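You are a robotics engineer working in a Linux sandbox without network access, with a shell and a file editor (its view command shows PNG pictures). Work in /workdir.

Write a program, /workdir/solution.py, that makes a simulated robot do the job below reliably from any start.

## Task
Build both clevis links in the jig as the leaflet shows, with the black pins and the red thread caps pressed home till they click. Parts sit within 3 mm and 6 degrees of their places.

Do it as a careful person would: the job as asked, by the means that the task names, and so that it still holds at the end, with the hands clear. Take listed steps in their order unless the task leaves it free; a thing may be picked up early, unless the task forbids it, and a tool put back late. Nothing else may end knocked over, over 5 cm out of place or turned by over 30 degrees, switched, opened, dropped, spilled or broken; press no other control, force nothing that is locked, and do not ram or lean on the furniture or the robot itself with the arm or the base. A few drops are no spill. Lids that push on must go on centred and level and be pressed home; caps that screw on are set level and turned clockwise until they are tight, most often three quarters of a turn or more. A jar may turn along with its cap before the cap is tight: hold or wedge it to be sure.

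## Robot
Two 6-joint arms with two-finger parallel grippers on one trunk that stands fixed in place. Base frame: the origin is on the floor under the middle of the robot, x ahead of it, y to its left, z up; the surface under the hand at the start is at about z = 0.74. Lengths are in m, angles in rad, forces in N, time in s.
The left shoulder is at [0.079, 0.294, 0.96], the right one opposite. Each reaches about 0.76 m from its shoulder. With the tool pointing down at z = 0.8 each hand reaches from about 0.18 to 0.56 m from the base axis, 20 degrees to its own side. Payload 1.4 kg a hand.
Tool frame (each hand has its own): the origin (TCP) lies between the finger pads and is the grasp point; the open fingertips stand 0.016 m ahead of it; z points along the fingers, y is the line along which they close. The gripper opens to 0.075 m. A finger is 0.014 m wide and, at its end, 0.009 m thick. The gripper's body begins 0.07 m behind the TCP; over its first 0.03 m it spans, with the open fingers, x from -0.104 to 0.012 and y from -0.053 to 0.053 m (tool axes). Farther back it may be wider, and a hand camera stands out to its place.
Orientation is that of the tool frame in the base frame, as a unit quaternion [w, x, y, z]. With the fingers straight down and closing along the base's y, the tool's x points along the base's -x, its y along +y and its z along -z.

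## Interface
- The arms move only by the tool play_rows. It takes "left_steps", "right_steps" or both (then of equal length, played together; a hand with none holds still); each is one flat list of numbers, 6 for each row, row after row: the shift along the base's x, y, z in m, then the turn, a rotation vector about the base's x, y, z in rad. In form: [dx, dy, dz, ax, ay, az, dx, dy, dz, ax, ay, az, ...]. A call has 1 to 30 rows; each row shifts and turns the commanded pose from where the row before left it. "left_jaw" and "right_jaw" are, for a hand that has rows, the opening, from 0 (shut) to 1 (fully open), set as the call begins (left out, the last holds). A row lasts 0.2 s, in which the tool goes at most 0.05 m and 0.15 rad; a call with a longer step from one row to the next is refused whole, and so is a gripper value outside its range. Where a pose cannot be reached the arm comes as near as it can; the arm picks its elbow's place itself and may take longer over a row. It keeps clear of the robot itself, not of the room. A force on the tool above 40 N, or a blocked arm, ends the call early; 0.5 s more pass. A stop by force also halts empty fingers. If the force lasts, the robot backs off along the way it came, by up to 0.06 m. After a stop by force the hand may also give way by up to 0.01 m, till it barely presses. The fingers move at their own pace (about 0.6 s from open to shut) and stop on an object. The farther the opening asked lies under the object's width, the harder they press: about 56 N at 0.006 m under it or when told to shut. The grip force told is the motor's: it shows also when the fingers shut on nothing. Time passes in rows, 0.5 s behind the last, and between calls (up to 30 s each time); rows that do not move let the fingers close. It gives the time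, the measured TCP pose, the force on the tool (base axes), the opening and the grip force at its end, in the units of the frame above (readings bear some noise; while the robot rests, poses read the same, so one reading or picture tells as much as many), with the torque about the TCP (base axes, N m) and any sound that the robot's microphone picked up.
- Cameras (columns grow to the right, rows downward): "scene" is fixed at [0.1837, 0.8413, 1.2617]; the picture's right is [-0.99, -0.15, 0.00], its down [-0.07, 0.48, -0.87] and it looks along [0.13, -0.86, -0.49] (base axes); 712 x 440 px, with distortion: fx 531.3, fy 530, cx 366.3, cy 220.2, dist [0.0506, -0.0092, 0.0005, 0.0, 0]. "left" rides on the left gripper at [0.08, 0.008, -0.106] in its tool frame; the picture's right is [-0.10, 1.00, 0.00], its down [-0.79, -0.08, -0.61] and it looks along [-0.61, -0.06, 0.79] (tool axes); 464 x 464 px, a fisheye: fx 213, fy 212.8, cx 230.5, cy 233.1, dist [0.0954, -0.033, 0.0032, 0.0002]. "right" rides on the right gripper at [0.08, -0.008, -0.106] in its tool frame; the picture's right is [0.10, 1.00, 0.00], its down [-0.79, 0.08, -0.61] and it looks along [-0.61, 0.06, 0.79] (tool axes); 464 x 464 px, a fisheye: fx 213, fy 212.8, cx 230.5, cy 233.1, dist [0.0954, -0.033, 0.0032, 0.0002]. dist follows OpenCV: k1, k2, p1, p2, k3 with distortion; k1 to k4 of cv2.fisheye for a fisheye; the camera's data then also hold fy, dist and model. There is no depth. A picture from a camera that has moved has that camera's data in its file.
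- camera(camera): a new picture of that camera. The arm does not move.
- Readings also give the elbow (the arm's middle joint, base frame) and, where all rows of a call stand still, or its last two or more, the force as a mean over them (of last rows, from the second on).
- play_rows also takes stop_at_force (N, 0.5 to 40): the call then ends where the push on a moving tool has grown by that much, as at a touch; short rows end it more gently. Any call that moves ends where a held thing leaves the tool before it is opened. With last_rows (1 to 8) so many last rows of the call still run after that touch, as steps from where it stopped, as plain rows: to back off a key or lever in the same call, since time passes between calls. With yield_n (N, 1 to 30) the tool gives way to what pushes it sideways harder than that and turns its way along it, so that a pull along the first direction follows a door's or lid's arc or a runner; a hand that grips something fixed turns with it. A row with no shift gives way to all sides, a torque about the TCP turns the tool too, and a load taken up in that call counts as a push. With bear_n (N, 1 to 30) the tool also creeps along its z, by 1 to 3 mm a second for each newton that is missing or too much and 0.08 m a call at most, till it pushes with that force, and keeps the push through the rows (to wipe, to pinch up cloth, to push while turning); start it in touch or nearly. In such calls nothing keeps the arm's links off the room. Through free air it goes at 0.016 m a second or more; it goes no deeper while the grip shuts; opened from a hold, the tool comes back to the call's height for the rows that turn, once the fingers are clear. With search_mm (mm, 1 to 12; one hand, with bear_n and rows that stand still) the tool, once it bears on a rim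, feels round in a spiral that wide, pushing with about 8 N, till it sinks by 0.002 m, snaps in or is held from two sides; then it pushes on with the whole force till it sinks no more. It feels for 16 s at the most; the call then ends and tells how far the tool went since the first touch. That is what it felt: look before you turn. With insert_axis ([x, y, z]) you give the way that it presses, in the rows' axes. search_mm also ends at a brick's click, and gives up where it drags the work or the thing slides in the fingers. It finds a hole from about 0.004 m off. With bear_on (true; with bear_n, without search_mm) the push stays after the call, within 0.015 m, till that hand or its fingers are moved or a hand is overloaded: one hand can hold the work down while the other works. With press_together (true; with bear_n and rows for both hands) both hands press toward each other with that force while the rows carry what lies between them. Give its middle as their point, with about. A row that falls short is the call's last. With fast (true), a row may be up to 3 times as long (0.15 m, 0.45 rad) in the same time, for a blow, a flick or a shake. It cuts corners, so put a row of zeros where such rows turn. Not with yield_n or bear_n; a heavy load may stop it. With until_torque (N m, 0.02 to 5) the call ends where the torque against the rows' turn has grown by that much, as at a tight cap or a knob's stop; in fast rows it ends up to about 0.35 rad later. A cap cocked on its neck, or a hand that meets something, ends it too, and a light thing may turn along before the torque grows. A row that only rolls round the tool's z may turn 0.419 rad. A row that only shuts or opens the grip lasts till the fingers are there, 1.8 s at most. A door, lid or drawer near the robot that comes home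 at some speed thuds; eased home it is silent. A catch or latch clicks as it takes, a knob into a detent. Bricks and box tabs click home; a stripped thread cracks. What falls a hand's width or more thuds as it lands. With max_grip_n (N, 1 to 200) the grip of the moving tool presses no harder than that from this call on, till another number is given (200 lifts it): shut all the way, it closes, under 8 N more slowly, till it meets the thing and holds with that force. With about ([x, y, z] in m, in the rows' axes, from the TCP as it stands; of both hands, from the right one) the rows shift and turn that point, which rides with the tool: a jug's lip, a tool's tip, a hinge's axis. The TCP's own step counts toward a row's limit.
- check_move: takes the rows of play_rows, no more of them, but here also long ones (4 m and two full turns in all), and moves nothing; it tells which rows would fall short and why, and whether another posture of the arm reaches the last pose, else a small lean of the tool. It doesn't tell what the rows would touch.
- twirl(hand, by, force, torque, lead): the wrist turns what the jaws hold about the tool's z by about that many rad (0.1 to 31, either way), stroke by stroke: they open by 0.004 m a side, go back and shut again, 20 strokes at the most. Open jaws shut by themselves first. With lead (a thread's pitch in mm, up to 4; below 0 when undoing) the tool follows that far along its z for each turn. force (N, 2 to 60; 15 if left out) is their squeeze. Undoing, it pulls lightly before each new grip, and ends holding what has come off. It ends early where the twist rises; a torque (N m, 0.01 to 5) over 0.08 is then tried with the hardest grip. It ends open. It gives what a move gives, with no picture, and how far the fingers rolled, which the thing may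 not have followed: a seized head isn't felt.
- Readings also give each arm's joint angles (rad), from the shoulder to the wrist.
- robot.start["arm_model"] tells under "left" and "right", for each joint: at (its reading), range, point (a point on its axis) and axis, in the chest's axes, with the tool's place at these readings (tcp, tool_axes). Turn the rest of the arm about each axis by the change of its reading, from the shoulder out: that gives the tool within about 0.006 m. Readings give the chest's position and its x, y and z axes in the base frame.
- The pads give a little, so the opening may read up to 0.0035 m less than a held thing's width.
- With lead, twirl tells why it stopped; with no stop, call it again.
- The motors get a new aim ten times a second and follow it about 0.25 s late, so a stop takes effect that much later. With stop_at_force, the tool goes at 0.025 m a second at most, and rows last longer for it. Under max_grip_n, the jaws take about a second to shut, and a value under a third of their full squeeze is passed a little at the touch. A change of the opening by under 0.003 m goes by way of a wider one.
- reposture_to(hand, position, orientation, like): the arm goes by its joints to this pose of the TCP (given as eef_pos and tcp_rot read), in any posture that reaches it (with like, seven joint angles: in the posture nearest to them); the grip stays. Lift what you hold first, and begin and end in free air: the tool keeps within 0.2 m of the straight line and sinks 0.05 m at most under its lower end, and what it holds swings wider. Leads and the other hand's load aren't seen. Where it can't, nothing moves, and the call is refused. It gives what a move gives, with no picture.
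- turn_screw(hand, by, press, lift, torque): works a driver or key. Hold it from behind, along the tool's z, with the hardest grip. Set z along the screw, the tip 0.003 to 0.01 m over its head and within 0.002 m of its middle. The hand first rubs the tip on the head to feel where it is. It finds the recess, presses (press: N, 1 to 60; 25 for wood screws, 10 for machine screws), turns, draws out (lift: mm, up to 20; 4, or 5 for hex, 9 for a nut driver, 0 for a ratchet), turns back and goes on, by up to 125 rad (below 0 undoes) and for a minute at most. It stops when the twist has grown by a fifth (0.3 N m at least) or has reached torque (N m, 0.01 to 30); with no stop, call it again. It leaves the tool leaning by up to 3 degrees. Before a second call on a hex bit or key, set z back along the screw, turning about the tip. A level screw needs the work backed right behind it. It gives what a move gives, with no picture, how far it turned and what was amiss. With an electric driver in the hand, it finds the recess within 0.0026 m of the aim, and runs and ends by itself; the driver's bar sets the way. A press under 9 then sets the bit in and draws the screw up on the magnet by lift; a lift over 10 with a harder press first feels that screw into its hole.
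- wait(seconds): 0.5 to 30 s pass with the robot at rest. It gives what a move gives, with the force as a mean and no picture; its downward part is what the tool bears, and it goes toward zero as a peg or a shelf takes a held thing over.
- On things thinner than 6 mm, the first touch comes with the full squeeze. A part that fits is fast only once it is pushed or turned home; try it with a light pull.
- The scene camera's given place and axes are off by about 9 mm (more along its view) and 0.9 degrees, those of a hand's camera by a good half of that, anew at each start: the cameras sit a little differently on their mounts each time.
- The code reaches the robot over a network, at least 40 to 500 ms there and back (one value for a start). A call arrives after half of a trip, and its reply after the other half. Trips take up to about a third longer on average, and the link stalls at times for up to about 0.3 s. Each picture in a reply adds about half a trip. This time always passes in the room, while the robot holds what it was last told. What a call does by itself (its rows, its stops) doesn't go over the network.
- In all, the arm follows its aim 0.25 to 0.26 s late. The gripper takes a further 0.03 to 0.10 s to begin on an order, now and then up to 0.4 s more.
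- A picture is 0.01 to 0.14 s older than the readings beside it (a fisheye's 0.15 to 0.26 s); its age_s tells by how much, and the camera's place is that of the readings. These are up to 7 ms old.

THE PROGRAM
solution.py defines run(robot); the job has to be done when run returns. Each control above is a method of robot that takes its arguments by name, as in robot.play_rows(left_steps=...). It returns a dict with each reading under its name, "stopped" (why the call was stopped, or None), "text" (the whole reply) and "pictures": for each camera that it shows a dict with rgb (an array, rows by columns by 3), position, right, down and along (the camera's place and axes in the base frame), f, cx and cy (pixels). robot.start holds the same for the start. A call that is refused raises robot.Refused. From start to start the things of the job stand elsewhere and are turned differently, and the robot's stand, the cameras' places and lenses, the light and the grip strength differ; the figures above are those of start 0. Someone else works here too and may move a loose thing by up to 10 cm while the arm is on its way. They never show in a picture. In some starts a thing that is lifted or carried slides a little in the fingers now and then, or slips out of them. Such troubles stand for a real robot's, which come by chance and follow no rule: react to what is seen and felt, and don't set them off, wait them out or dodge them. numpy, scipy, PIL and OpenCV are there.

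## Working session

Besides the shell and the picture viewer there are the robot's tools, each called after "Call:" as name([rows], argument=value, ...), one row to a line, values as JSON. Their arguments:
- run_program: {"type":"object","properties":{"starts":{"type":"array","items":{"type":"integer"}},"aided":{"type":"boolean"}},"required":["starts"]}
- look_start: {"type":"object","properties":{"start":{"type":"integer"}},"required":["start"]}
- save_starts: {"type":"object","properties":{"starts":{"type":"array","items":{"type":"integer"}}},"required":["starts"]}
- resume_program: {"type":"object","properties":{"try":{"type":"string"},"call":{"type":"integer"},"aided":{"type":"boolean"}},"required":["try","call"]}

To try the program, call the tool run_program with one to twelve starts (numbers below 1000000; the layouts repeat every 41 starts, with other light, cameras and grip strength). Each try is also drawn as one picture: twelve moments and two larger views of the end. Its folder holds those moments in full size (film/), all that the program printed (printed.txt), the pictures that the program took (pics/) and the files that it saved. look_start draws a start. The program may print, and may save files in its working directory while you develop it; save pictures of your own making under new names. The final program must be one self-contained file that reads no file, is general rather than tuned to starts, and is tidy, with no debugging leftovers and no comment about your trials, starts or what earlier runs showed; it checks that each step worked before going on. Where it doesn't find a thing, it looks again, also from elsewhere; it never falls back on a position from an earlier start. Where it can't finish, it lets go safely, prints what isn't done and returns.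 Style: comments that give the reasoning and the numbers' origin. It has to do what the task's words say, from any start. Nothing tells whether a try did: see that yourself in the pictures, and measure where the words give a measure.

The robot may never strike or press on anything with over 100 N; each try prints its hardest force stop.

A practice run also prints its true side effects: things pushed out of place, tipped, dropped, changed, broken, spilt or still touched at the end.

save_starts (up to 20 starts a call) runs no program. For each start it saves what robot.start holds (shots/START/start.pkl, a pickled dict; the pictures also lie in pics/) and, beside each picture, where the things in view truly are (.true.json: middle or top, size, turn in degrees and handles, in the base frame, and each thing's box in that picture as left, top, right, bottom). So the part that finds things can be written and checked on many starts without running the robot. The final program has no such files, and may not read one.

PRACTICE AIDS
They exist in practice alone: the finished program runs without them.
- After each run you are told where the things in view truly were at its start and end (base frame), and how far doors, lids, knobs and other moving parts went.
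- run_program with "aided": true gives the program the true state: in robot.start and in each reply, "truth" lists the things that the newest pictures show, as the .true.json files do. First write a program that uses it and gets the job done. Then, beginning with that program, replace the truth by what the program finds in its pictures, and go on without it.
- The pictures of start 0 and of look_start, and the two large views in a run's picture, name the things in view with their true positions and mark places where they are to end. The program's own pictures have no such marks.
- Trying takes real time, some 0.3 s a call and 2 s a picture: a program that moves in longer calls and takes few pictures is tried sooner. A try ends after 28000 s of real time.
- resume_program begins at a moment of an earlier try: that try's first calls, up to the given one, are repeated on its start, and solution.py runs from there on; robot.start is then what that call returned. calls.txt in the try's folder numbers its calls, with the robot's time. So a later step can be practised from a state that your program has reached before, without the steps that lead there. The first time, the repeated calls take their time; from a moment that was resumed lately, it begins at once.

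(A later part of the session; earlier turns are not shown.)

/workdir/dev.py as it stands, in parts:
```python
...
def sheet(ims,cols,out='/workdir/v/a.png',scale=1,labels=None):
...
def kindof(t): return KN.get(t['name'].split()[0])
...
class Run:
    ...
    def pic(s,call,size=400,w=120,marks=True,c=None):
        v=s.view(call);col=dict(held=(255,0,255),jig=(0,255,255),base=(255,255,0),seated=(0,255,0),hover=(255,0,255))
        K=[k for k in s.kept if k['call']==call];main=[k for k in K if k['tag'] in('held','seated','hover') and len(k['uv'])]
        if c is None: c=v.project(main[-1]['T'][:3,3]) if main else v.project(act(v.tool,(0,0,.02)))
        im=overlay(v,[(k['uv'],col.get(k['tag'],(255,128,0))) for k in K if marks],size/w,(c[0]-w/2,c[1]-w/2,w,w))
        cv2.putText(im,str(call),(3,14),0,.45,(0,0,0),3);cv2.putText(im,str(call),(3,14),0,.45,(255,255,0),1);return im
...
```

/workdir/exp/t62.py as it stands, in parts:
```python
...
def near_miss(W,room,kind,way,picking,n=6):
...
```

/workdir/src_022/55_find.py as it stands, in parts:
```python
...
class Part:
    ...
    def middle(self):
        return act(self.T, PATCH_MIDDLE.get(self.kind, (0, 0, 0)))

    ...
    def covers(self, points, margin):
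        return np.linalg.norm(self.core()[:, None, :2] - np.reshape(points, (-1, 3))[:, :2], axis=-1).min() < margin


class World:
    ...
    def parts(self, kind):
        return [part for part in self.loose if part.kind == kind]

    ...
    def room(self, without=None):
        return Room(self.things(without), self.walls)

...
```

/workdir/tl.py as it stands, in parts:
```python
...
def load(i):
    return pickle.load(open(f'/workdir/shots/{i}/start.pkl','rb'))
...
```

```bash
cd /workdir && export OMP_NUM_THREADS=1 && python3 - <<'E'
exec(open('/workdir/exp/t62.py').read())
for st in (38,14):
    W=pickle.load(open(f'/workdir/exp/world_{st}.pkl','rb'));W.loose=[Part(p.kind,p.T) for p in W.loose if p.kind in('fork','pin','cap')]
    p=min(W.parts('fork'),key=lambda p:p.T[0,3]);print(st,p.T[:3,3],[(o.kind,o.T[:3,3].round(3)) for o in W.loose if o.covers(p.middle(),.16) and o is not p])
    near_miss(W,W.room(p),'fork',[p.T],True,7)
E
```

```text
38 [0.18 0.27 0.75] [('fork', array([0.26, 0.24, 0.75]))]
left slack elbow robot tight wide
   102/29/20 w12 lean 35 [34.8 24.2 -3.5 -1.5 32. ] [3 0 0 0 0] [44.9  0.  -3.1]
   102/29/30 w12 lean 41 [19.4 27.5 -0.7 -1.5 25.9] [3 0 0 0 0] [ 42.7  -0.  -10.4]
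   102/29/38 w12 lean 46 [ 7.  31.6 -1.8 -1.5 13.4] [3 0 0 0 0] [ 38.8  -0.  -15.2]
   102/29/20 w12 lean 35 [36.4 23.8 -4.3 -1.6 32. ] [3 0 0 0 0] [48.7  0.  -4.5]
   102/29/30 w12 lean 41 [20.9 26.9 -1.5 -1.6 25.9] [3 0 0 0 0] [ 46.2  -0.  -12.4]
   102/29/38 w12 lean 46 [ 8.2 30.8 -2.6 -1.6 15.3] [3 0 0 0 0] [ 41.9  -0.  -17.6]
   102/29/45 w12 lean 52 [-2.4 34.8 -1.3 -1.6 -0.7] [3 2 2 0 0] [ 37.6  -0.  -21.7]
right slack elbow robot tight wide
   102/29/45 w12 lean 52 [ -7.2 207.2 -13.7  -1.6  -0.7] [2 3 2 0 0] [ 37.6  -0.  -21.7]
   102/39/50 w12 lean 60 [ 13.3 197.4 -13.5  -3.8 -15.2] [0 3 2 0 0] [ 34.3  -0.  -24.3]
   102/29/50 w12 lean 56 [ 30.7 181.2 -15.3  -1.6 -12.2] [0 3 2 0 0] [ 37.5  -0.  -28.1]
   102/19/50 w12 lean 52 [ 49.  163.9 -16.    1.1  -8.9] [0 3 0 0 0] [ 37.5   0.  -28.1]
   102/19/45 w12 lean 48 [ 22.2 186.3 -17.2   1.1   3.6] [2 3 0 0 0] [ 41.1  -0.  -25.2]
   102/9/45 w12 lean 46 [ 49.  163.1 -21.4   4.    7.8] [2 3 0 0 0] [ 37.6  -0.  -21.7]
   102/9/50 w12 lean 50 [ 63.5 149.4 -21.7   4.   -5.2] [2 3 0 0 0] [ 37.5  -0.  -28.1]
14 [0.19 0.31 0.75] [('fork', array([0.28, 0.36, 0.75])), ('fork', array([0.3 , 0.24, 0.75]))]
left slack elbow robot tight wide
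   -60/1/-35 w24 lean 35 [63.4 33.  -1.   3.   1.1] [2 2 0 0 0] [-8.1  0.  13.7]
   -60/1/-25 w24 lean 25 [49.7 19.3 -3.2  6.  19.3] [0 0 0 0 0] [-6.  0. 11.]
   120/29/45 w12 lean 52 [-6.1 37.5 -5.1 -1.7  5. ] [3 2 0 0 0] [ 37.6  -0.  -21.7]
   -60/1/-15 w24 lean 15 [36.8  6.4 -7.1  6.7 40.1] [0 0 0 0 0] [-4.9  0.  11.4]
   120/29/38 w12 lean 46 [ 2.9 34.1 -7.4 -1.7 22.3] [3 0 0 0 0] [ 38.8  -0.  -15.2]
   120/29/45 w12 lean 52 [-4.8 36.3 -7.7 -1.7  5. ] [3 2 0 0 0] [ 41.1  -0.  -25.2]
   -60/1/-35 w24 lean 35 [56.3 25.9 -8.2  4.7  1. ] [2 2 0 0 0] [-22.8   0.    3.4]
right slack elbow robot tight wide
   120/-1/50 w24 lean 50 [ 49.7 165.3 -17.1   6.6  -1.8] [2 3 0 0 0] [ 4.7 -0.  11. ]
   120/-1/45 w24 lean 45 [ 31.8 180.5 -21.    6.6  11.4] [2 3 0 0 0] [ 5.1 -0.  10.8]
   120/-1/50 w24 lean 50 [ 36.1 175.5 -22.7   6.6  -1.9] [2 3 0 0 0] [16.3 -0.  -2.8]
   -60/1/-25 w24 lean 25 [-26.2 196.9  -5.2   6.   19.3] [0 3 0 0 0] [-6.  0. 11.]
   120/-1/45 w24 lean 45 [ 11.2 193.5 -26.3   6.6  11.3] [2 3 0 0 0] [17.8 -0.  -1.9]
   120/-1/38 w24 lean 38 [-22.1 212.3 -26.9   6.6  29.6] [2 3 0 0 0] [ 5.7 -0.  10.7]
   -60/1/-35 w24 lean 35 [-27.8 167.3  -1.4   3.    1.1] [0 3 0 0 0] [-8.1  0.  13.7]
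```

```bash
cd /workdir && for r in 019 020 022; do for d in runs/${r}_start*; do awk -v d=${d#runs/} '$3=="MOVE"{if(m)print d,m,"=>",res; m="";res=""; if($0~/fork/&&($0!~/ w24 /||$0~/via/)){m=$1" "$5$6" "$7" "$9" "$10" "$11" "$12" "$13" "$14" "$15" "$16}} m&&($3=="TROUBLE"||$3=="STUCK"||$3=="HOME"||$3=="REPLAN"||$3=="PUSH"){res=res" "$3; if($3=="PUSH")res=res"("$5")"; if($3=="TROUBLE")res=res":"$7$8$9} m&&$3=="line_up"{res=res"."} END{if(m)print d,m,"=>",res}' $d/log.txt | sed "s/[,']//g" | cut -c1-170; done; done
```

```text
019_start11 429 green1) left 1.7 w70 [0.2 0.27 0.75] 0/0/-25 direct  => ... PUSH(1/0/-10) PUSH(1/0/-10) HOME
019_start11 479 green-1) left 2.8 w12 [0.47 0.21 0.75] 62/-20/10 direct  => ... PUSH(1/0/0) PUSH(1/0/-10) HOME
019_start20 356 green-1) left 1.4 w12 [0.57 0.17 0.75] 83/-9/10 direct  => .. PUSH(-1/0/0) HOME
019_start3 367 blue1) left 1.6 w12 [0.59 0.21 0.75] 89/-10/0 direct  => ... PUSH(0/0/0) HOME
020_start0 377 green1) left 1.7 w70 [0.24 0.33 0.75] -3/0/-25 direct  => .... PUSH(0/0/-25) HOME
020_start0 417 green-1) left 5.5 w12 [0.18 0.3 0.75] 68/10/-15 via [0.38 => 
020_start0 435 green-1) left 1.7 w70 [0.38 0.21 0.75] 30/0/-25 direct  => .... PUSH(0/0/-25) PUSH(0/0/-25)
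020_start0 491 green-1) left 2.7 w12 [0.2 0.01 0.76] -36/-24/5 direct  => .. PUSH(0/0/-25) HOME
020_start11 332 green1) left 1.7 w70 [0.21 0.27 0.75] 0/0/-25 direct  => .... PUSH(0/0/-25) PUSH(0/0/-25)
020_start11 392 green-1) left 2.8 w12 [0.49 0.21 0.75] 61/-20/10 direct  => . PUSH(0/0/-25) HOME
020_start11 423 green1) left 3.3 w12 [0.24 0.09 0.76] -64/-28/10 direct  => ... PUSH(0/0/-25) HOME
020_start14 285 green1) left 2.0 w70 [0.32 0.26 0.75] 39/-2/-25 direct  => .... PUSH(0/0/-25) PUSH(0/0/-25) HOME
020_start14 339 green-1) left 8.1 w24 [0.19 0.31 0.75] -60/1/-35 via [0.39 => 
020_start14 363 green-1) left 2.4 w12 [0.39 0.22 0.75] -120/-20/20 direct  => .... PUSH(0/0/-25) HOME
020_start18 277 green1) left 1.7 w70 [0.21 0.34 0.75] 18/0/-26 direct  => .... PUSH(0/0/-10) HOME
020_start18 317 blue-1) left 2.0 w12 [0.39 0.35 0.75] 92/-2/1 direct  => . PUSH(0/0/0) HOME
020_start25 340 green1) left 1.7 w70 [0.28 0.27 0.75] 29/0/-25 direct  => .... PUSH(0/0/-25) PUSH(0/0/-25) STUCK
020_start25 390 green1) left 2.9 w12 [0.2 0.11 0.76] -90/-26/10 direct  =>  REPLAN
020_start25 392 green1) left 3.5 w12 [0.17 0.29 0.75] 70/29/0 direct  => .... PUSH(0/0/-25) PUSH(0/0/-25)
020_start25 457 green1) left 3.8 w12 [0.22 0.11 0.76] -62/24/-21 direct  =>  TROUBLE:notgetthe
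020_start25 479 green1) left 3.8 w12 [0.23 0.09 0.77] -64/-40/8 direct  => .... PUSH(0/0/-25) HOME
020_start27 260 green1) left 1.9 w70 [0.2 0.28 0.75] 10/0/-25 direct  => .... PUSH(0/0/-25) HOME
020_start27 298 green-1) left 2.1 w12 [0.35 0.35 0.75] 81/-20/1 direct  => .... PUSH(0/0/-25) HOME
020_start34 306 blue-1) left 2.7 w12 [0.21 0.24 0.75] 100/21/10 direct  => .... PUSH(0/0/0) HOME
020_start38 287 green1) left 1.7 w70 [0.26 0.24 0.75] 0/0/-25 direct  => .... PUSH(0/0/-25) HOME TROUBLE:armfellshort
022_start41 458 green1) left 1.7 w70 [0.33 0.34 0.75] 38/-1/-25 direct  =>  REPLAN
022_start41 466 green1) left 1.8 w70 [0.33 0.34 0.75] 38/-2/-26 direct  => .... PUSH(0/0/-25) HOME
022_start55 256 green1) left 2.0 w70 [0.28 0.36 0.75] -36/0/-24 direct  => .... PUSH(0/0/-25) PUSH(0/0/-25)
022_start55 394 green-1) left 17.2 w24 [0.19 0.31 0.75] -60/1/-25 via [0.38 =>  TROUBLE:fellshortof
022_start55 406 green1) right 13.4 w12 [0.21 0.13 0.76] 118/20/32 direct  =>  TROUBLE:notgetdown TROUBLE:armfellshort TROUBLE:armfellshort TROUBLE:armfellshort
022_start59 245 green-1) left 1.1 w12 [0.31 0.35 0.75] 103/0/0 direct  => .. PUSH(0/0/0) HOME
022_start59 280 green1) left 1.7 w70 [0.21 0.34 0.75] 18/0/-26 direct  => .... TROUBLE:notgetdown
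022_start59 382 blue-1) left 4.6 w12 [0.21 0.34 0.75] 109/18/30 direct  => .... PUSH(0/0/0) HOME
022_start66 502 green1) left 1.7 w70 [0.28 0.27 0.75] 31/-2/-22 direct  => .... PUSH(0/0/-25) PUSH(0/0/-25) STUCK
022_start66 540 green-1) left 2.5 w12 [0.41 0.17 0.75] 62/-20/9 direct  => ... PUSH(0/0/-25) HOME
022_start66 581 blue1) left 3.7 w70 [0.21 0.15 0.76] -3/0/-22 via [0.41 => 
022_start66 605 green1) left 2.5 w12 [0.38 0.27 0.75] -67/-20/12 direct  => . PUSH(0/0/-25) HOME
022_start79 221 green1) left 1.7 w70 [0.26 0.24 0.75] -1/-1/-26 direct  => .. PUSH(0/0/-25) HOME
022_start79 255 green-1) left 2.1 w12 [0.42 0.27 0.75] 85/-21/0 direct  => .... PUSH(0/0/-25) HOME
022_start79 344 blue-1) left 5.1 w70 [0.18 0.27 0.75] 11/-1/-35 via [0.38 =>  TROUBLE:notgetdown TROUBLE:armfellshort TROUBLE:armfellshort TROUBLE:armfellshort
```

```bash
cd /workdir && export OMP_NUM_THREADS=1 && ./lg 22 66 0 75 " (held|jig|base|settle|carry|width|spot|orient|rack) " | head -40; python3 - <<'E'
exec(open('/workdir/dev.py').read())
R=Run(22,66);ims=[]
print([t for t in R.L['truth'] if kindof(t) in('pin','blue')])
K=[k for k in R.kept if k['name']=='blue' and k['tag'] in('hover','held')]
cs=sorted({k['call'] for k in K})[:4];print(cs)
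for c in cs: ims.append(R.pic(c,450,220,False))
sheet(ims,2)
E
```

```text
  30   38 found ['blue', 'green', 'bush', 'bush', 'bush', 'bush', 'fork', 'fork', 'fork', 'fork', 'pin', 'pin', 'pin', 'cap', 'cap', 'cap', 'cap']
  30   38 MOVE ('blue', 'blue', 0) right cost 0.1 w18 [0.39 0.06 0.74] 84/-1/10 direct
  30   38 lookout 75/0/20 parallax 38 steep 29
  32   64 first [ 0.15 -0.75 -0.04 -0.21 0.59 -0.08] True
  35   68 hover [ 1.2 0.28 -2.41 0.89 0.11 0.41] m0.90 s0.83 l483
  35   68 hover [-0.7 1.23 -1.54 0.74 0.18 0.24] m0.86 s0.81 l557
  47   87 line_up [-1.62 -0.6 -2.86] [-0.22 0.07 -0.21]
  49   90 line_up [-0.17 1.51 -1.2 ] [-0.29 -0.05 0.17]
  51   93 line_up [0.27 0.05 1.41] [ 0.02 0.18 -0.01]
  52   95 advance [0. 0. 1.3] [ 0.44 -0.32 0.96] []
  53   96 press 2 [-0.4 -0.03 -0.42 0.19 0.01 -0.02] []
  57  100 SEATED m0.82 s0.74 l636 [-0.05 0.17 -0.01 0.48 -0.43 -0.01] [1.55 1.55]
  57  100 HOME ('blue', 'blue', 0)
  57  100 MOVE ('green', 'green', 0) left cost 4.4 w25 [0.4 0.37 0.74] 49/-5/2 direct
  58  104 lookout 49/-5/2 parallax 42 steep 32
  60  107 first [ 0.41 0.26 -0.01 -2.23 -0.62 0.58] True
  63  111 hover [ 0.37 -0.41 -0.72 -1.63 -0.56 0.01] m0.93 s0.73 l567
  63  111 hover [-0.73 0.78 0.98 0.31 0.83 -0.36] m0.83 s0.79 l790
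  72  126 TEXT ["left hand out of reach, approached as far as the arm can: row 2 (row 2: the arm would meet the robot's body; short by 0.009 m and 0.0
  73  126 line_up [ 3.4 0.09 -4.02] [0.25 0.24 0.16]
  74  127 TEXT ["left hand out of reach, approached as far as the arm can: row 2 (row 2: the arm would meet the robot's body; short by 0.013 m and 0.0
  75  127 line_up [-1.45 -0.62 3.07] [-0.49 -1.06 0.16]
[{'name': 'blue link bar', 'centre': [0.396, 0.061, 0.745], 'size': [0.146, 0.025, 0.009], 'yaw': -96.0, 'tilt': 0, 'foot_top_z': [0.74, 0.749]}, {'name': 'black lock pin', 'centre': [0.367, -0.367, 0.761], 'size': [0.018, 0.018, 0.043], 'yaw': -108.0, 'tilt': 0, 'foot_top_z': [0.74, 0.783]}, {'name': 'black lock pin', 'centre': [0.518, -0.169, 0.761], 'size': [0.018, 0.018, 0.043], 'yaw': -65.0, 'tilt': 0, 'foot_top_z': [0.74, 0.783]}, {'name': 'black lock pin', 'centre': [0.221, -0.103, 0.761], 'size': [0.018, 0.018, 0.043], 'yaw': 59.0, 'tilt': 0, 'foot_top_z': [0.74, 0.783]}]
[32, 35, 43, 45]
```

View /workdir/v/a.png

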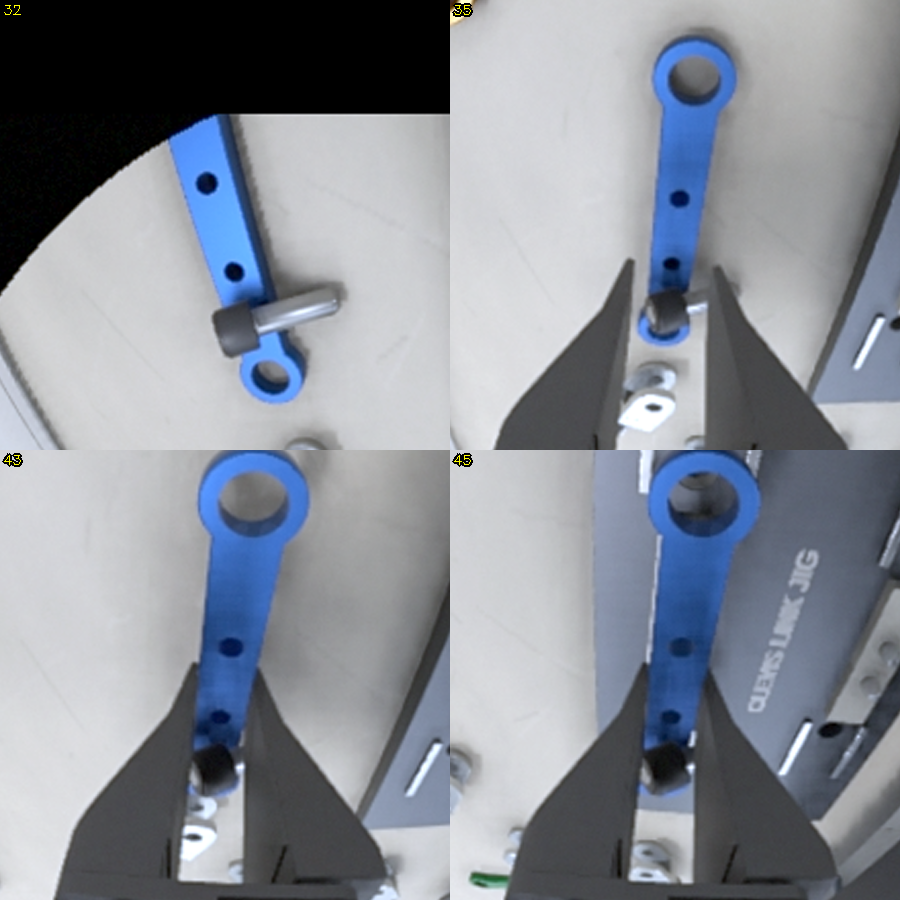

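```bash
cd /workdir && export OMP_NUM_THREADS=1 && grep " spot pin" runs/022_start66/log.txt | head -20; cat exp/t40.py; cat src/20_vision.py | sed -n 150,280p
```

```text
  30   38 spot pin [ 220. -102. 775.] c0.75 m0.97 s0.69 False
  30   38 spot pin [ 368. -366. 775.] c0.73 m1.00 s0.86 False
  30   38 spot pin [ 514. -168. 775.] c0.66 m0.97 s0.79 False
  30   38 spot pin [398. 98. 775.] c0.54 m0.84 s0.42 False
  30   38 spot pin [176. 296. 775.] c0.51 m0.44 s0.36 False
  32   64 spot pin [390.07 87.54 775. ] c0.55 m0.95 s0.65 False
  32   64 spot pin [376.07 85.54 750. ] c0.35 m0.61 s0.41 False
 127  202 spot pin [ 157.19 -243.22 775. ] c0.41 m0.39 s0.31 False
 213  330 spot pin [335.23 241.41 775. ] c0.63 m0.56 s0.47 False
 213  330 spot pin [251.23 241.41 775. ] c0.57 m0.60 s0.50 False
 213  330 spot pin [323.23 131.41 775. ] c0.38 m0.31 s0.26 False
 213  330 spot pin [343.23 135.41 750. ] c0.38 m0.30 s0.25 False
 213  330 spot pin [267.23 257.41 750. ] c0.30 m0.57 s0.38 False
 215  335 spot pin [334.75 -40.83 775. ] c0.38 m0.48 s0.30 False
 215  335 spot pin [352.75 -2.83 750. ] c0.37 m0.19 s0.21 False
 217  340 spot pin [ 334.27 -143.08 775. ] c0.34 m0.71 s0.54 False
 217  340 spot pin [ 214.27 -115.08 775. ] c0.33 m0.91 s0.67 False
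 217  340 spot pin [ 354.27 -139.08 750. ] c0.35 m0.77 s0.57 False
 217  340 spot pin [ 356.27 -177.08 750. ] c0.33 m0.68 s0.50 False
 219  346 spot pin [179.23 241.41 775. ] c0.45 m0.72 s0.39 False
# rebuild the world from a run's survey pictures and compare with the truth; saves worlds for the planner
exec(open('/workdir/dev.py').read())
np.set_printoptions(precision=0)
for st in sys.argv[2:]:
    R=Run(int(sys.argv[1]),int(st));first=R.L['snap'][0]['call'];V=[R.view(c) for c in sorted(R.pics) if c<=first]
    C=Calibration();ok=calibrate(C,V);W=World(C,V);W.notice(V)
    print(st,ok,len(W.loose),[(p.kind,p.T[:3,3]*1000,int(np.arccos(p.T[2,2])/DEG)) for p in W.loose if p.kind=='pin' and p.T[2,2]<.9])
    for p in W.loose: p.seen_in=None;p.shape=None
    pickle.dump(W,open(f'/workdir/exp/world_{st}.pkl','wb'))
        m = self.marks
        front1, front2 = (((eye - m[:, :3]) * m[:, k:k + 3]).sum(1) > 0 for k in (6, 9))
        rim = front1 & front2 & ~np.isnan(m[:, 13])
        way = np.where(np.where(rim, m[:, 8] > m[:, 11], front1), 1, -1)
        tone = np.where(rim, m[:, 13], m[:, 12])
        seen = np.flatnonzero((front1 != front2) | rim)
        near = m[seen, :3] + unit(eye - m[seen, :3]) * 0.3 * MM
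        seen = seen[~self.hides(eye, near, 0.0, m[seen, 15])]
        return m[seen, :3], m[seen, 3:6] * way[seen, None], tone[seen], m[seen, 14]


# ---------------------------------------------------------------- fitting a model to a picture

class Outline:
    """The visible edges of a shape at pose T in one picture, and how they move with the pose."""

    def __init__(self, view, shape, T, screens=()):
        own = inv(view.T) @ T
        P, D, tone, length = shape.edges(inv(own)[:3, 3])
        uv = view.pixel(act(own, P))
        along = (view.pixel(act(own, P + D * 1e-4)) - uv) * 1e4
        length = length * np.linalg.norm(along, axis=1)
        keep = view.inside(uv) & (length > 0.2)
        for screen, at, grow in screens:
            keep[keep] = ~screen.hides((inv(at) @ view.T)[:3, 3], act(inv(at) @ T, P[keep]), grow)
        self.view, self.P, self.uv, self.tone = view, P[keep], uv[keep], tone[keep]
        self.length = np.minimum(length[keep], 4.0)
        self.normal = unit(along[keep])[:, ::-1] * (1, -1)
        self.image, self.slope = view.channel(shape.channel)
        moves = [np.tile(e, (len(self.P), 1)) for e in np.eye(3)] + [np.cross(e, self.P) for e in np.eye(3)]
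        self.flow = np.stack([(view.pixel(act(own, self.P + 1e-5 * m)) - self.uv) * 1e5 for m in moves], -1)

    def support(self, shifts):
        """For each trial shift of the pose, the share of the outline that lies on a like edge."""
        pick = slice(None, None, max(1, len(self.P) // 160))
        flow, weight = self.flow[pick], self.length[pick]
        uv = self.uv[pick] + (shifts @ flow.reshape(-1, 6).T).reshape(len(shifts), -1, 2)
        slope = sample(self.slope, uv)
        size = np.hypot(slope[..., 0], slope[..., 1])
        cosine = (slope * self.normal[pick].astype(np.float32)).sum(-1) / (size + 1e-3)
        cosine = np.where(self.tone[pick] == 0, np.abs(cosine), np.maximum(cosine * self.tone[pick], 0))
        return (cosine ** 4 * size / (size + 4)) @ weight / weight.sum()

    def offsets(self, reach):
        """How far along its normal each point has to go to the nearest strong edge, and that edge's slope."""
        d = np.arange(-reach - 1.5, reach + 1.6, 0.5)
        line = self.uv[:, None] + d[:, None] * self.normal[:, None]
        side = self.normal[:, None, ::-1] * (0.7, -0.7)
        p = sum(sample(self.image, line + s * side, cv2.INTER_CUBIC) for s in (-1, 0, 1)) / 3
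        g = (p[:, 3:-1] - p[:, 1:-3]) / 2 + (p[:, 4:] - p[:, :-4]) / 4
        like = np.where(self.tone[:, None] == 0, np.abs(g), g * self.tone[:, None])
        a, mid, b = like[:, :-2], like[:, 1:-1], like[:, 2:]
        height = np.where((mid >= a) & (mid > b), np.maximum(mid, 0), 0)
        where = d[3:-3] + np.clip(0.25 * (a - b) / np.minimum(a + b - 2 * mid, -1e-6), -0.5, 0.5)
        best = (np.sqrt(height) * np.exp(-0.5 * (where / (0.6 * reach)) ** 2)).argmax(1)
        rows = np.arange(len(best))
        return where[rows, best], height[rows, best] * np.sign(g[rows, best + 1])


class Fit:
    """A pose with its covariance; match is the share of the visible outline that was found."""

    def __init__(self, T, cov, match=0.0, length=0.0, support=0.0):
        self.T, self.cov, self.match, self.length, self.support = T, cov, match, length, support


def root(cov):
    values, vectors = np.linalg.eigh(cov)
    return vectors * np.sqrt(np.maximum(values, 0))


def search(view, shape, T, cov, screens=(), trials=1500):
    """The pose within the covariance whose outline lies best on the picture's edges."""
    outline = Outline(view, shape, T, screens)
    if len(outline.P) < 8:
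        return T
    B, rng = root(cov), np.random.default_rng(0)
    x = np.vstack([np.zeros(6), rng.normal(size=(trials, 6)) * 1.3])
    # Later rounds scatter round the best trials, by about a pixel along each of the pose's ways.
    _, pixels, ways = np.linalg.svd((outline.flow @ B).reshape(-1, 6) / np.sqrt(len(outline.P)),
                                    full_matrices=False)
    for width in (1.5, 0.8, 0.4, None):
        score = outline.support(x @ B.T) - 0.004 * (x * x).sum(1)
        best = x[np.argsort(-score)[:12]]
        if width:
            noise = rng.normal(size=(12 * 25, 6)) * np.minimum(width / (pixels + 1e-9), 0.5 * width)
            x = np.vstack([best, np.repeat(best, 25, 0) + noise @ ways])
    return T @ twist(B @ best[0])


def fit(view, shape, T, cov, screens=(), trials=1500):
    """Refine the expected pose T (with covariance cov) of a shape by the edges in one picture.

    screens lists (shape, pose, margin) of what may stand in the way, besides the robot itself."""
    screens, B = [*view.screens, *screens], root(cov)
    at = search(view, shape, T, cov, screens, trials)
    x = np.r_[np.linalg.lstsq(B, untwist(inv(T) @ at), rcond=1e-6)[0], 0, 0]
    for reach in (3.0, 2.0, 2.0):
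        outline = Outline(view, shape, T @ twist(B @ x[:6]), screens)
        if outline.length.sum() < 15:
            return Fit(T, cov)
        offset, height = outline.offsets(reach)
        # Two more unknowns keep the shape's size from being taken for its distance: blur moves all edges
        # toward their dark or bright side by some 0.2 px, and the model's size is good to about 0.25 mm.
        flow = np.einsum("ni,nij->nj", outline.normal, outline.flow)
        growth = (flow[:, :3] * outline.P).sum(1) / np.linalg.norm(shape.marks[:, :3], axis=1).max()
        J = np.c_[flow @ B, 0.2 * np.sign(height), 0.25 * MM * growth]
        offset = offset + J[:, :6] @ x[:6]
        # Edge points are good to about 0.3 px, and their errors hang together over some 8 px.
        trust = outline.length / 8 / 0.3 ** 2 * height ** 2 / (height ** 2 + 25)
        for _ in range(4):
            weight = trust / (1 + ((offset - J @ x) / (0.25 * reach)) ** 2)
            H = np.eye(8) + J.T @ (J * weight[:, None])
            x = np.linalg.solve(H, J.T @ (weight * offset))
    found = (np.abs(offset - J @ x) < 0.8) & (np.abs(height) > 2.5)
    return Fit(T @ twist(B @ x[:6]), B @ np.linalg.inv(H)[:6, :6] @ B.T,
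               outline.length @ found / outline.length.sum(), outline.length.sum(),
               outline.support(np.zeros((1, 6)))[0])


def silhouette(view, shape, T):
    """A mask of the pixels that a shape covers."""
    mask = np.zeros(view.rgb.shape[:2], np.uint8)
    for corners in shape.corners:
        # The lens bends long edges, so points between the corners are drawn too.
        points = np.vstack([corners, ((corners[:, None] + corners) / 2).reshape(-1, 3)]) if len(corners) < 20 else corners
        hull = cv2.convexHull(np.round(view.project(act(T, points)) * 8).astype(np.int32))
        cv2.fillConvexPoly(mask, hull, 1, shift=3)
    return mask
```

```bash
cd /workdir && for a in "22 79 255 300" "22 66 540 560" "22 55 256 312"; do echo == $a; W=135 ./lg $a " (held|jig|base|settle|carry|hover|width|spot|orient|rack|first|lookout) " | grep -v "^ *[0-9]* *[0-9]* *SLID" | sed 's/left hand out of reach, approached as far as the arm can//'; done
```

```text
== 22 79 255 300
 255  443 SEATED m0.82 s0.75 l387 [-1.89 -0.68 -0.04 -3.38 0.9 -0.21] [1.57 1.56 0.95 0.74 0.59 0.49]
 255  443 HOME ('fork', 'green', 1)
 255  443 MOVE ('fork', 'green', -1) left cost 2.1 w12 [0.42 0.27 0.75] 85/-21/0 direct
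 273  478 line_up [ 2.02 2.62 -2.97] [0.29 0.8 0.28]
 275  481 line_up [ 0.46 0.47 -3.86] [-0.33 -1.18 -0.57]
 277  484 line_up [ 1.07 0.7 -2.06] [-0.08 0.19 -0.17]
 279  488 line_up [-0.3 -0.23 2.32] [ 0.71 -0.01 0.36]
 280  490 advance [43 0 0] [42.95 -0.28 0.79] []
 281  492 advance [28 0 0] [28.69 -0.8 -0.19] []
 282  493 advance [28.69 0. -2. ] [28.91 -0.99 -0.63] []
 285  497 PUSH left 0/0/-25 28.69
 287  501 SEATED m0.73 s0.69 l422 [27.39 -0.61 -0.11 -1.44 0.32 -3.25] [1.03 1.16 1.42 1.41]
 296  522 press 2 [-0.08 -0.21 -2.13 -0.26 -0.05 0.03] []
 297  523 felt 1.68
 299  525 SEATED m0.71 s0.74 l395 [-1.75 -0.85 -0.24 -0.64 0.4 -0.11] [1.45 1.44 1.04 0.91]
 299  525 HOME ('fork', 'green', -1)
 299  525 MOVE ('fork', 'blue', 1) left cost 0.0 w24 [0.36 0.24 0.75] -77/-1/1 direct
== 22 66 540 560
 540 1200 SEATED m0.86 s0.75 l499 [54.97 -0.33 -0.2 -2.55 -0.1 -3.3 ] [1.11 1.12 1.03 0.83 0.78 1.61]
 540 1200 STUCK ('fork', 'green', 1) 54.97
 540 1200 MOVE ('fork', 'green', -1) left cost 2.5 w12 [0.41 0.17 0.75] 62/-20/9 direct
 557 1230 line_up [ 0.1 0.85 -2.92] [ 0.51 -0.25 -0.67]
 559 1233 line_up [-0.48 -0.64 -3.75] [ 1.08 -0.38 0.34]
== 22 55 256 312
 256  463 SEATED m0.92 s0.78 l112 [ 0.3 -0.25 0.63 0.41 0.21 -0.01] [1.7 1.69]
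 256  463 HOME ('bush', 'green', 1)
 256  463 MOVE ('fork', 'green', 1) left cost 2.0 w70 [0.28 0.36 0.75] -36/0/-24 direct
 276  503 line_up [-0.46 -4.52 -0.8 ] [-1.45 -7.58 1.35]
 278  507 line_up [-2.38 -0.8 3. ] [-0.9 6.27 -1.23]
 280  510 line_up [ 0.54 0.15 -3.22] [ 0.14 -6.98 1.29]
 282  514 line_up [-0.74 0.16 3.64] [-0.47 6.62 -1.41]
 283  516 advance [43 0 0] [42.18 0.68 -0.03] []
 284  517 advance [42.18 0. -2. ] [41.98 1.03 -0.24] []
 287  521 PUSH left 0/0/-25 42.18
 289  524 SEATED m0.83 s0.72 l396 [41.52 1.74 0.19 0.28 0.59 1.07] [1.02 1.02 0.97 1.55 1.55 1.54]
 294  538 press 2 [-3.02 25.98 1.05 6.26 0.21 -3.58] []
 295  539 felt 31.46
 297  541 SEATED m0.96 s0.75 l320 [28.79 0.35 0.23 1.25 0.78 7.58] [1. 1. 1.72 1.68 1.71 1.68]
 297  541 PUSH left 0/0/-25 42.18
 299  544 SEATED m0.93 s0.77 l387 [28.67 0.06 0.23 -0.16 1. 8.14] [0.98 0.99 1.65 1.69 1.69 1.65]
 304  559 press 2 [-11.77 25.91 3.64 6.05 2.26 -3.37] []
 305  560 felt 30.78
 307  562 SEATED m0.43 s0.34 l382 [32.33 -0.41 0.14 1.19 0.32 0.95] [0.89 0.9 0.85 0.75 0.77 0.77]
 309  565 SEATED m0.47 s0.50 l497 [32.83 -0.75 -0.04 0.03 -0.19 2.06] [1.11 1.1 1.03 0.97 0.97 0.97]
 311  569 SEATED m0.54 s0.38 l404 [32.27 -0.7 -0.13 -0.67 0.27 1.35] [0.94 0.91 0.89 0.91 0.92 0.92]
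```

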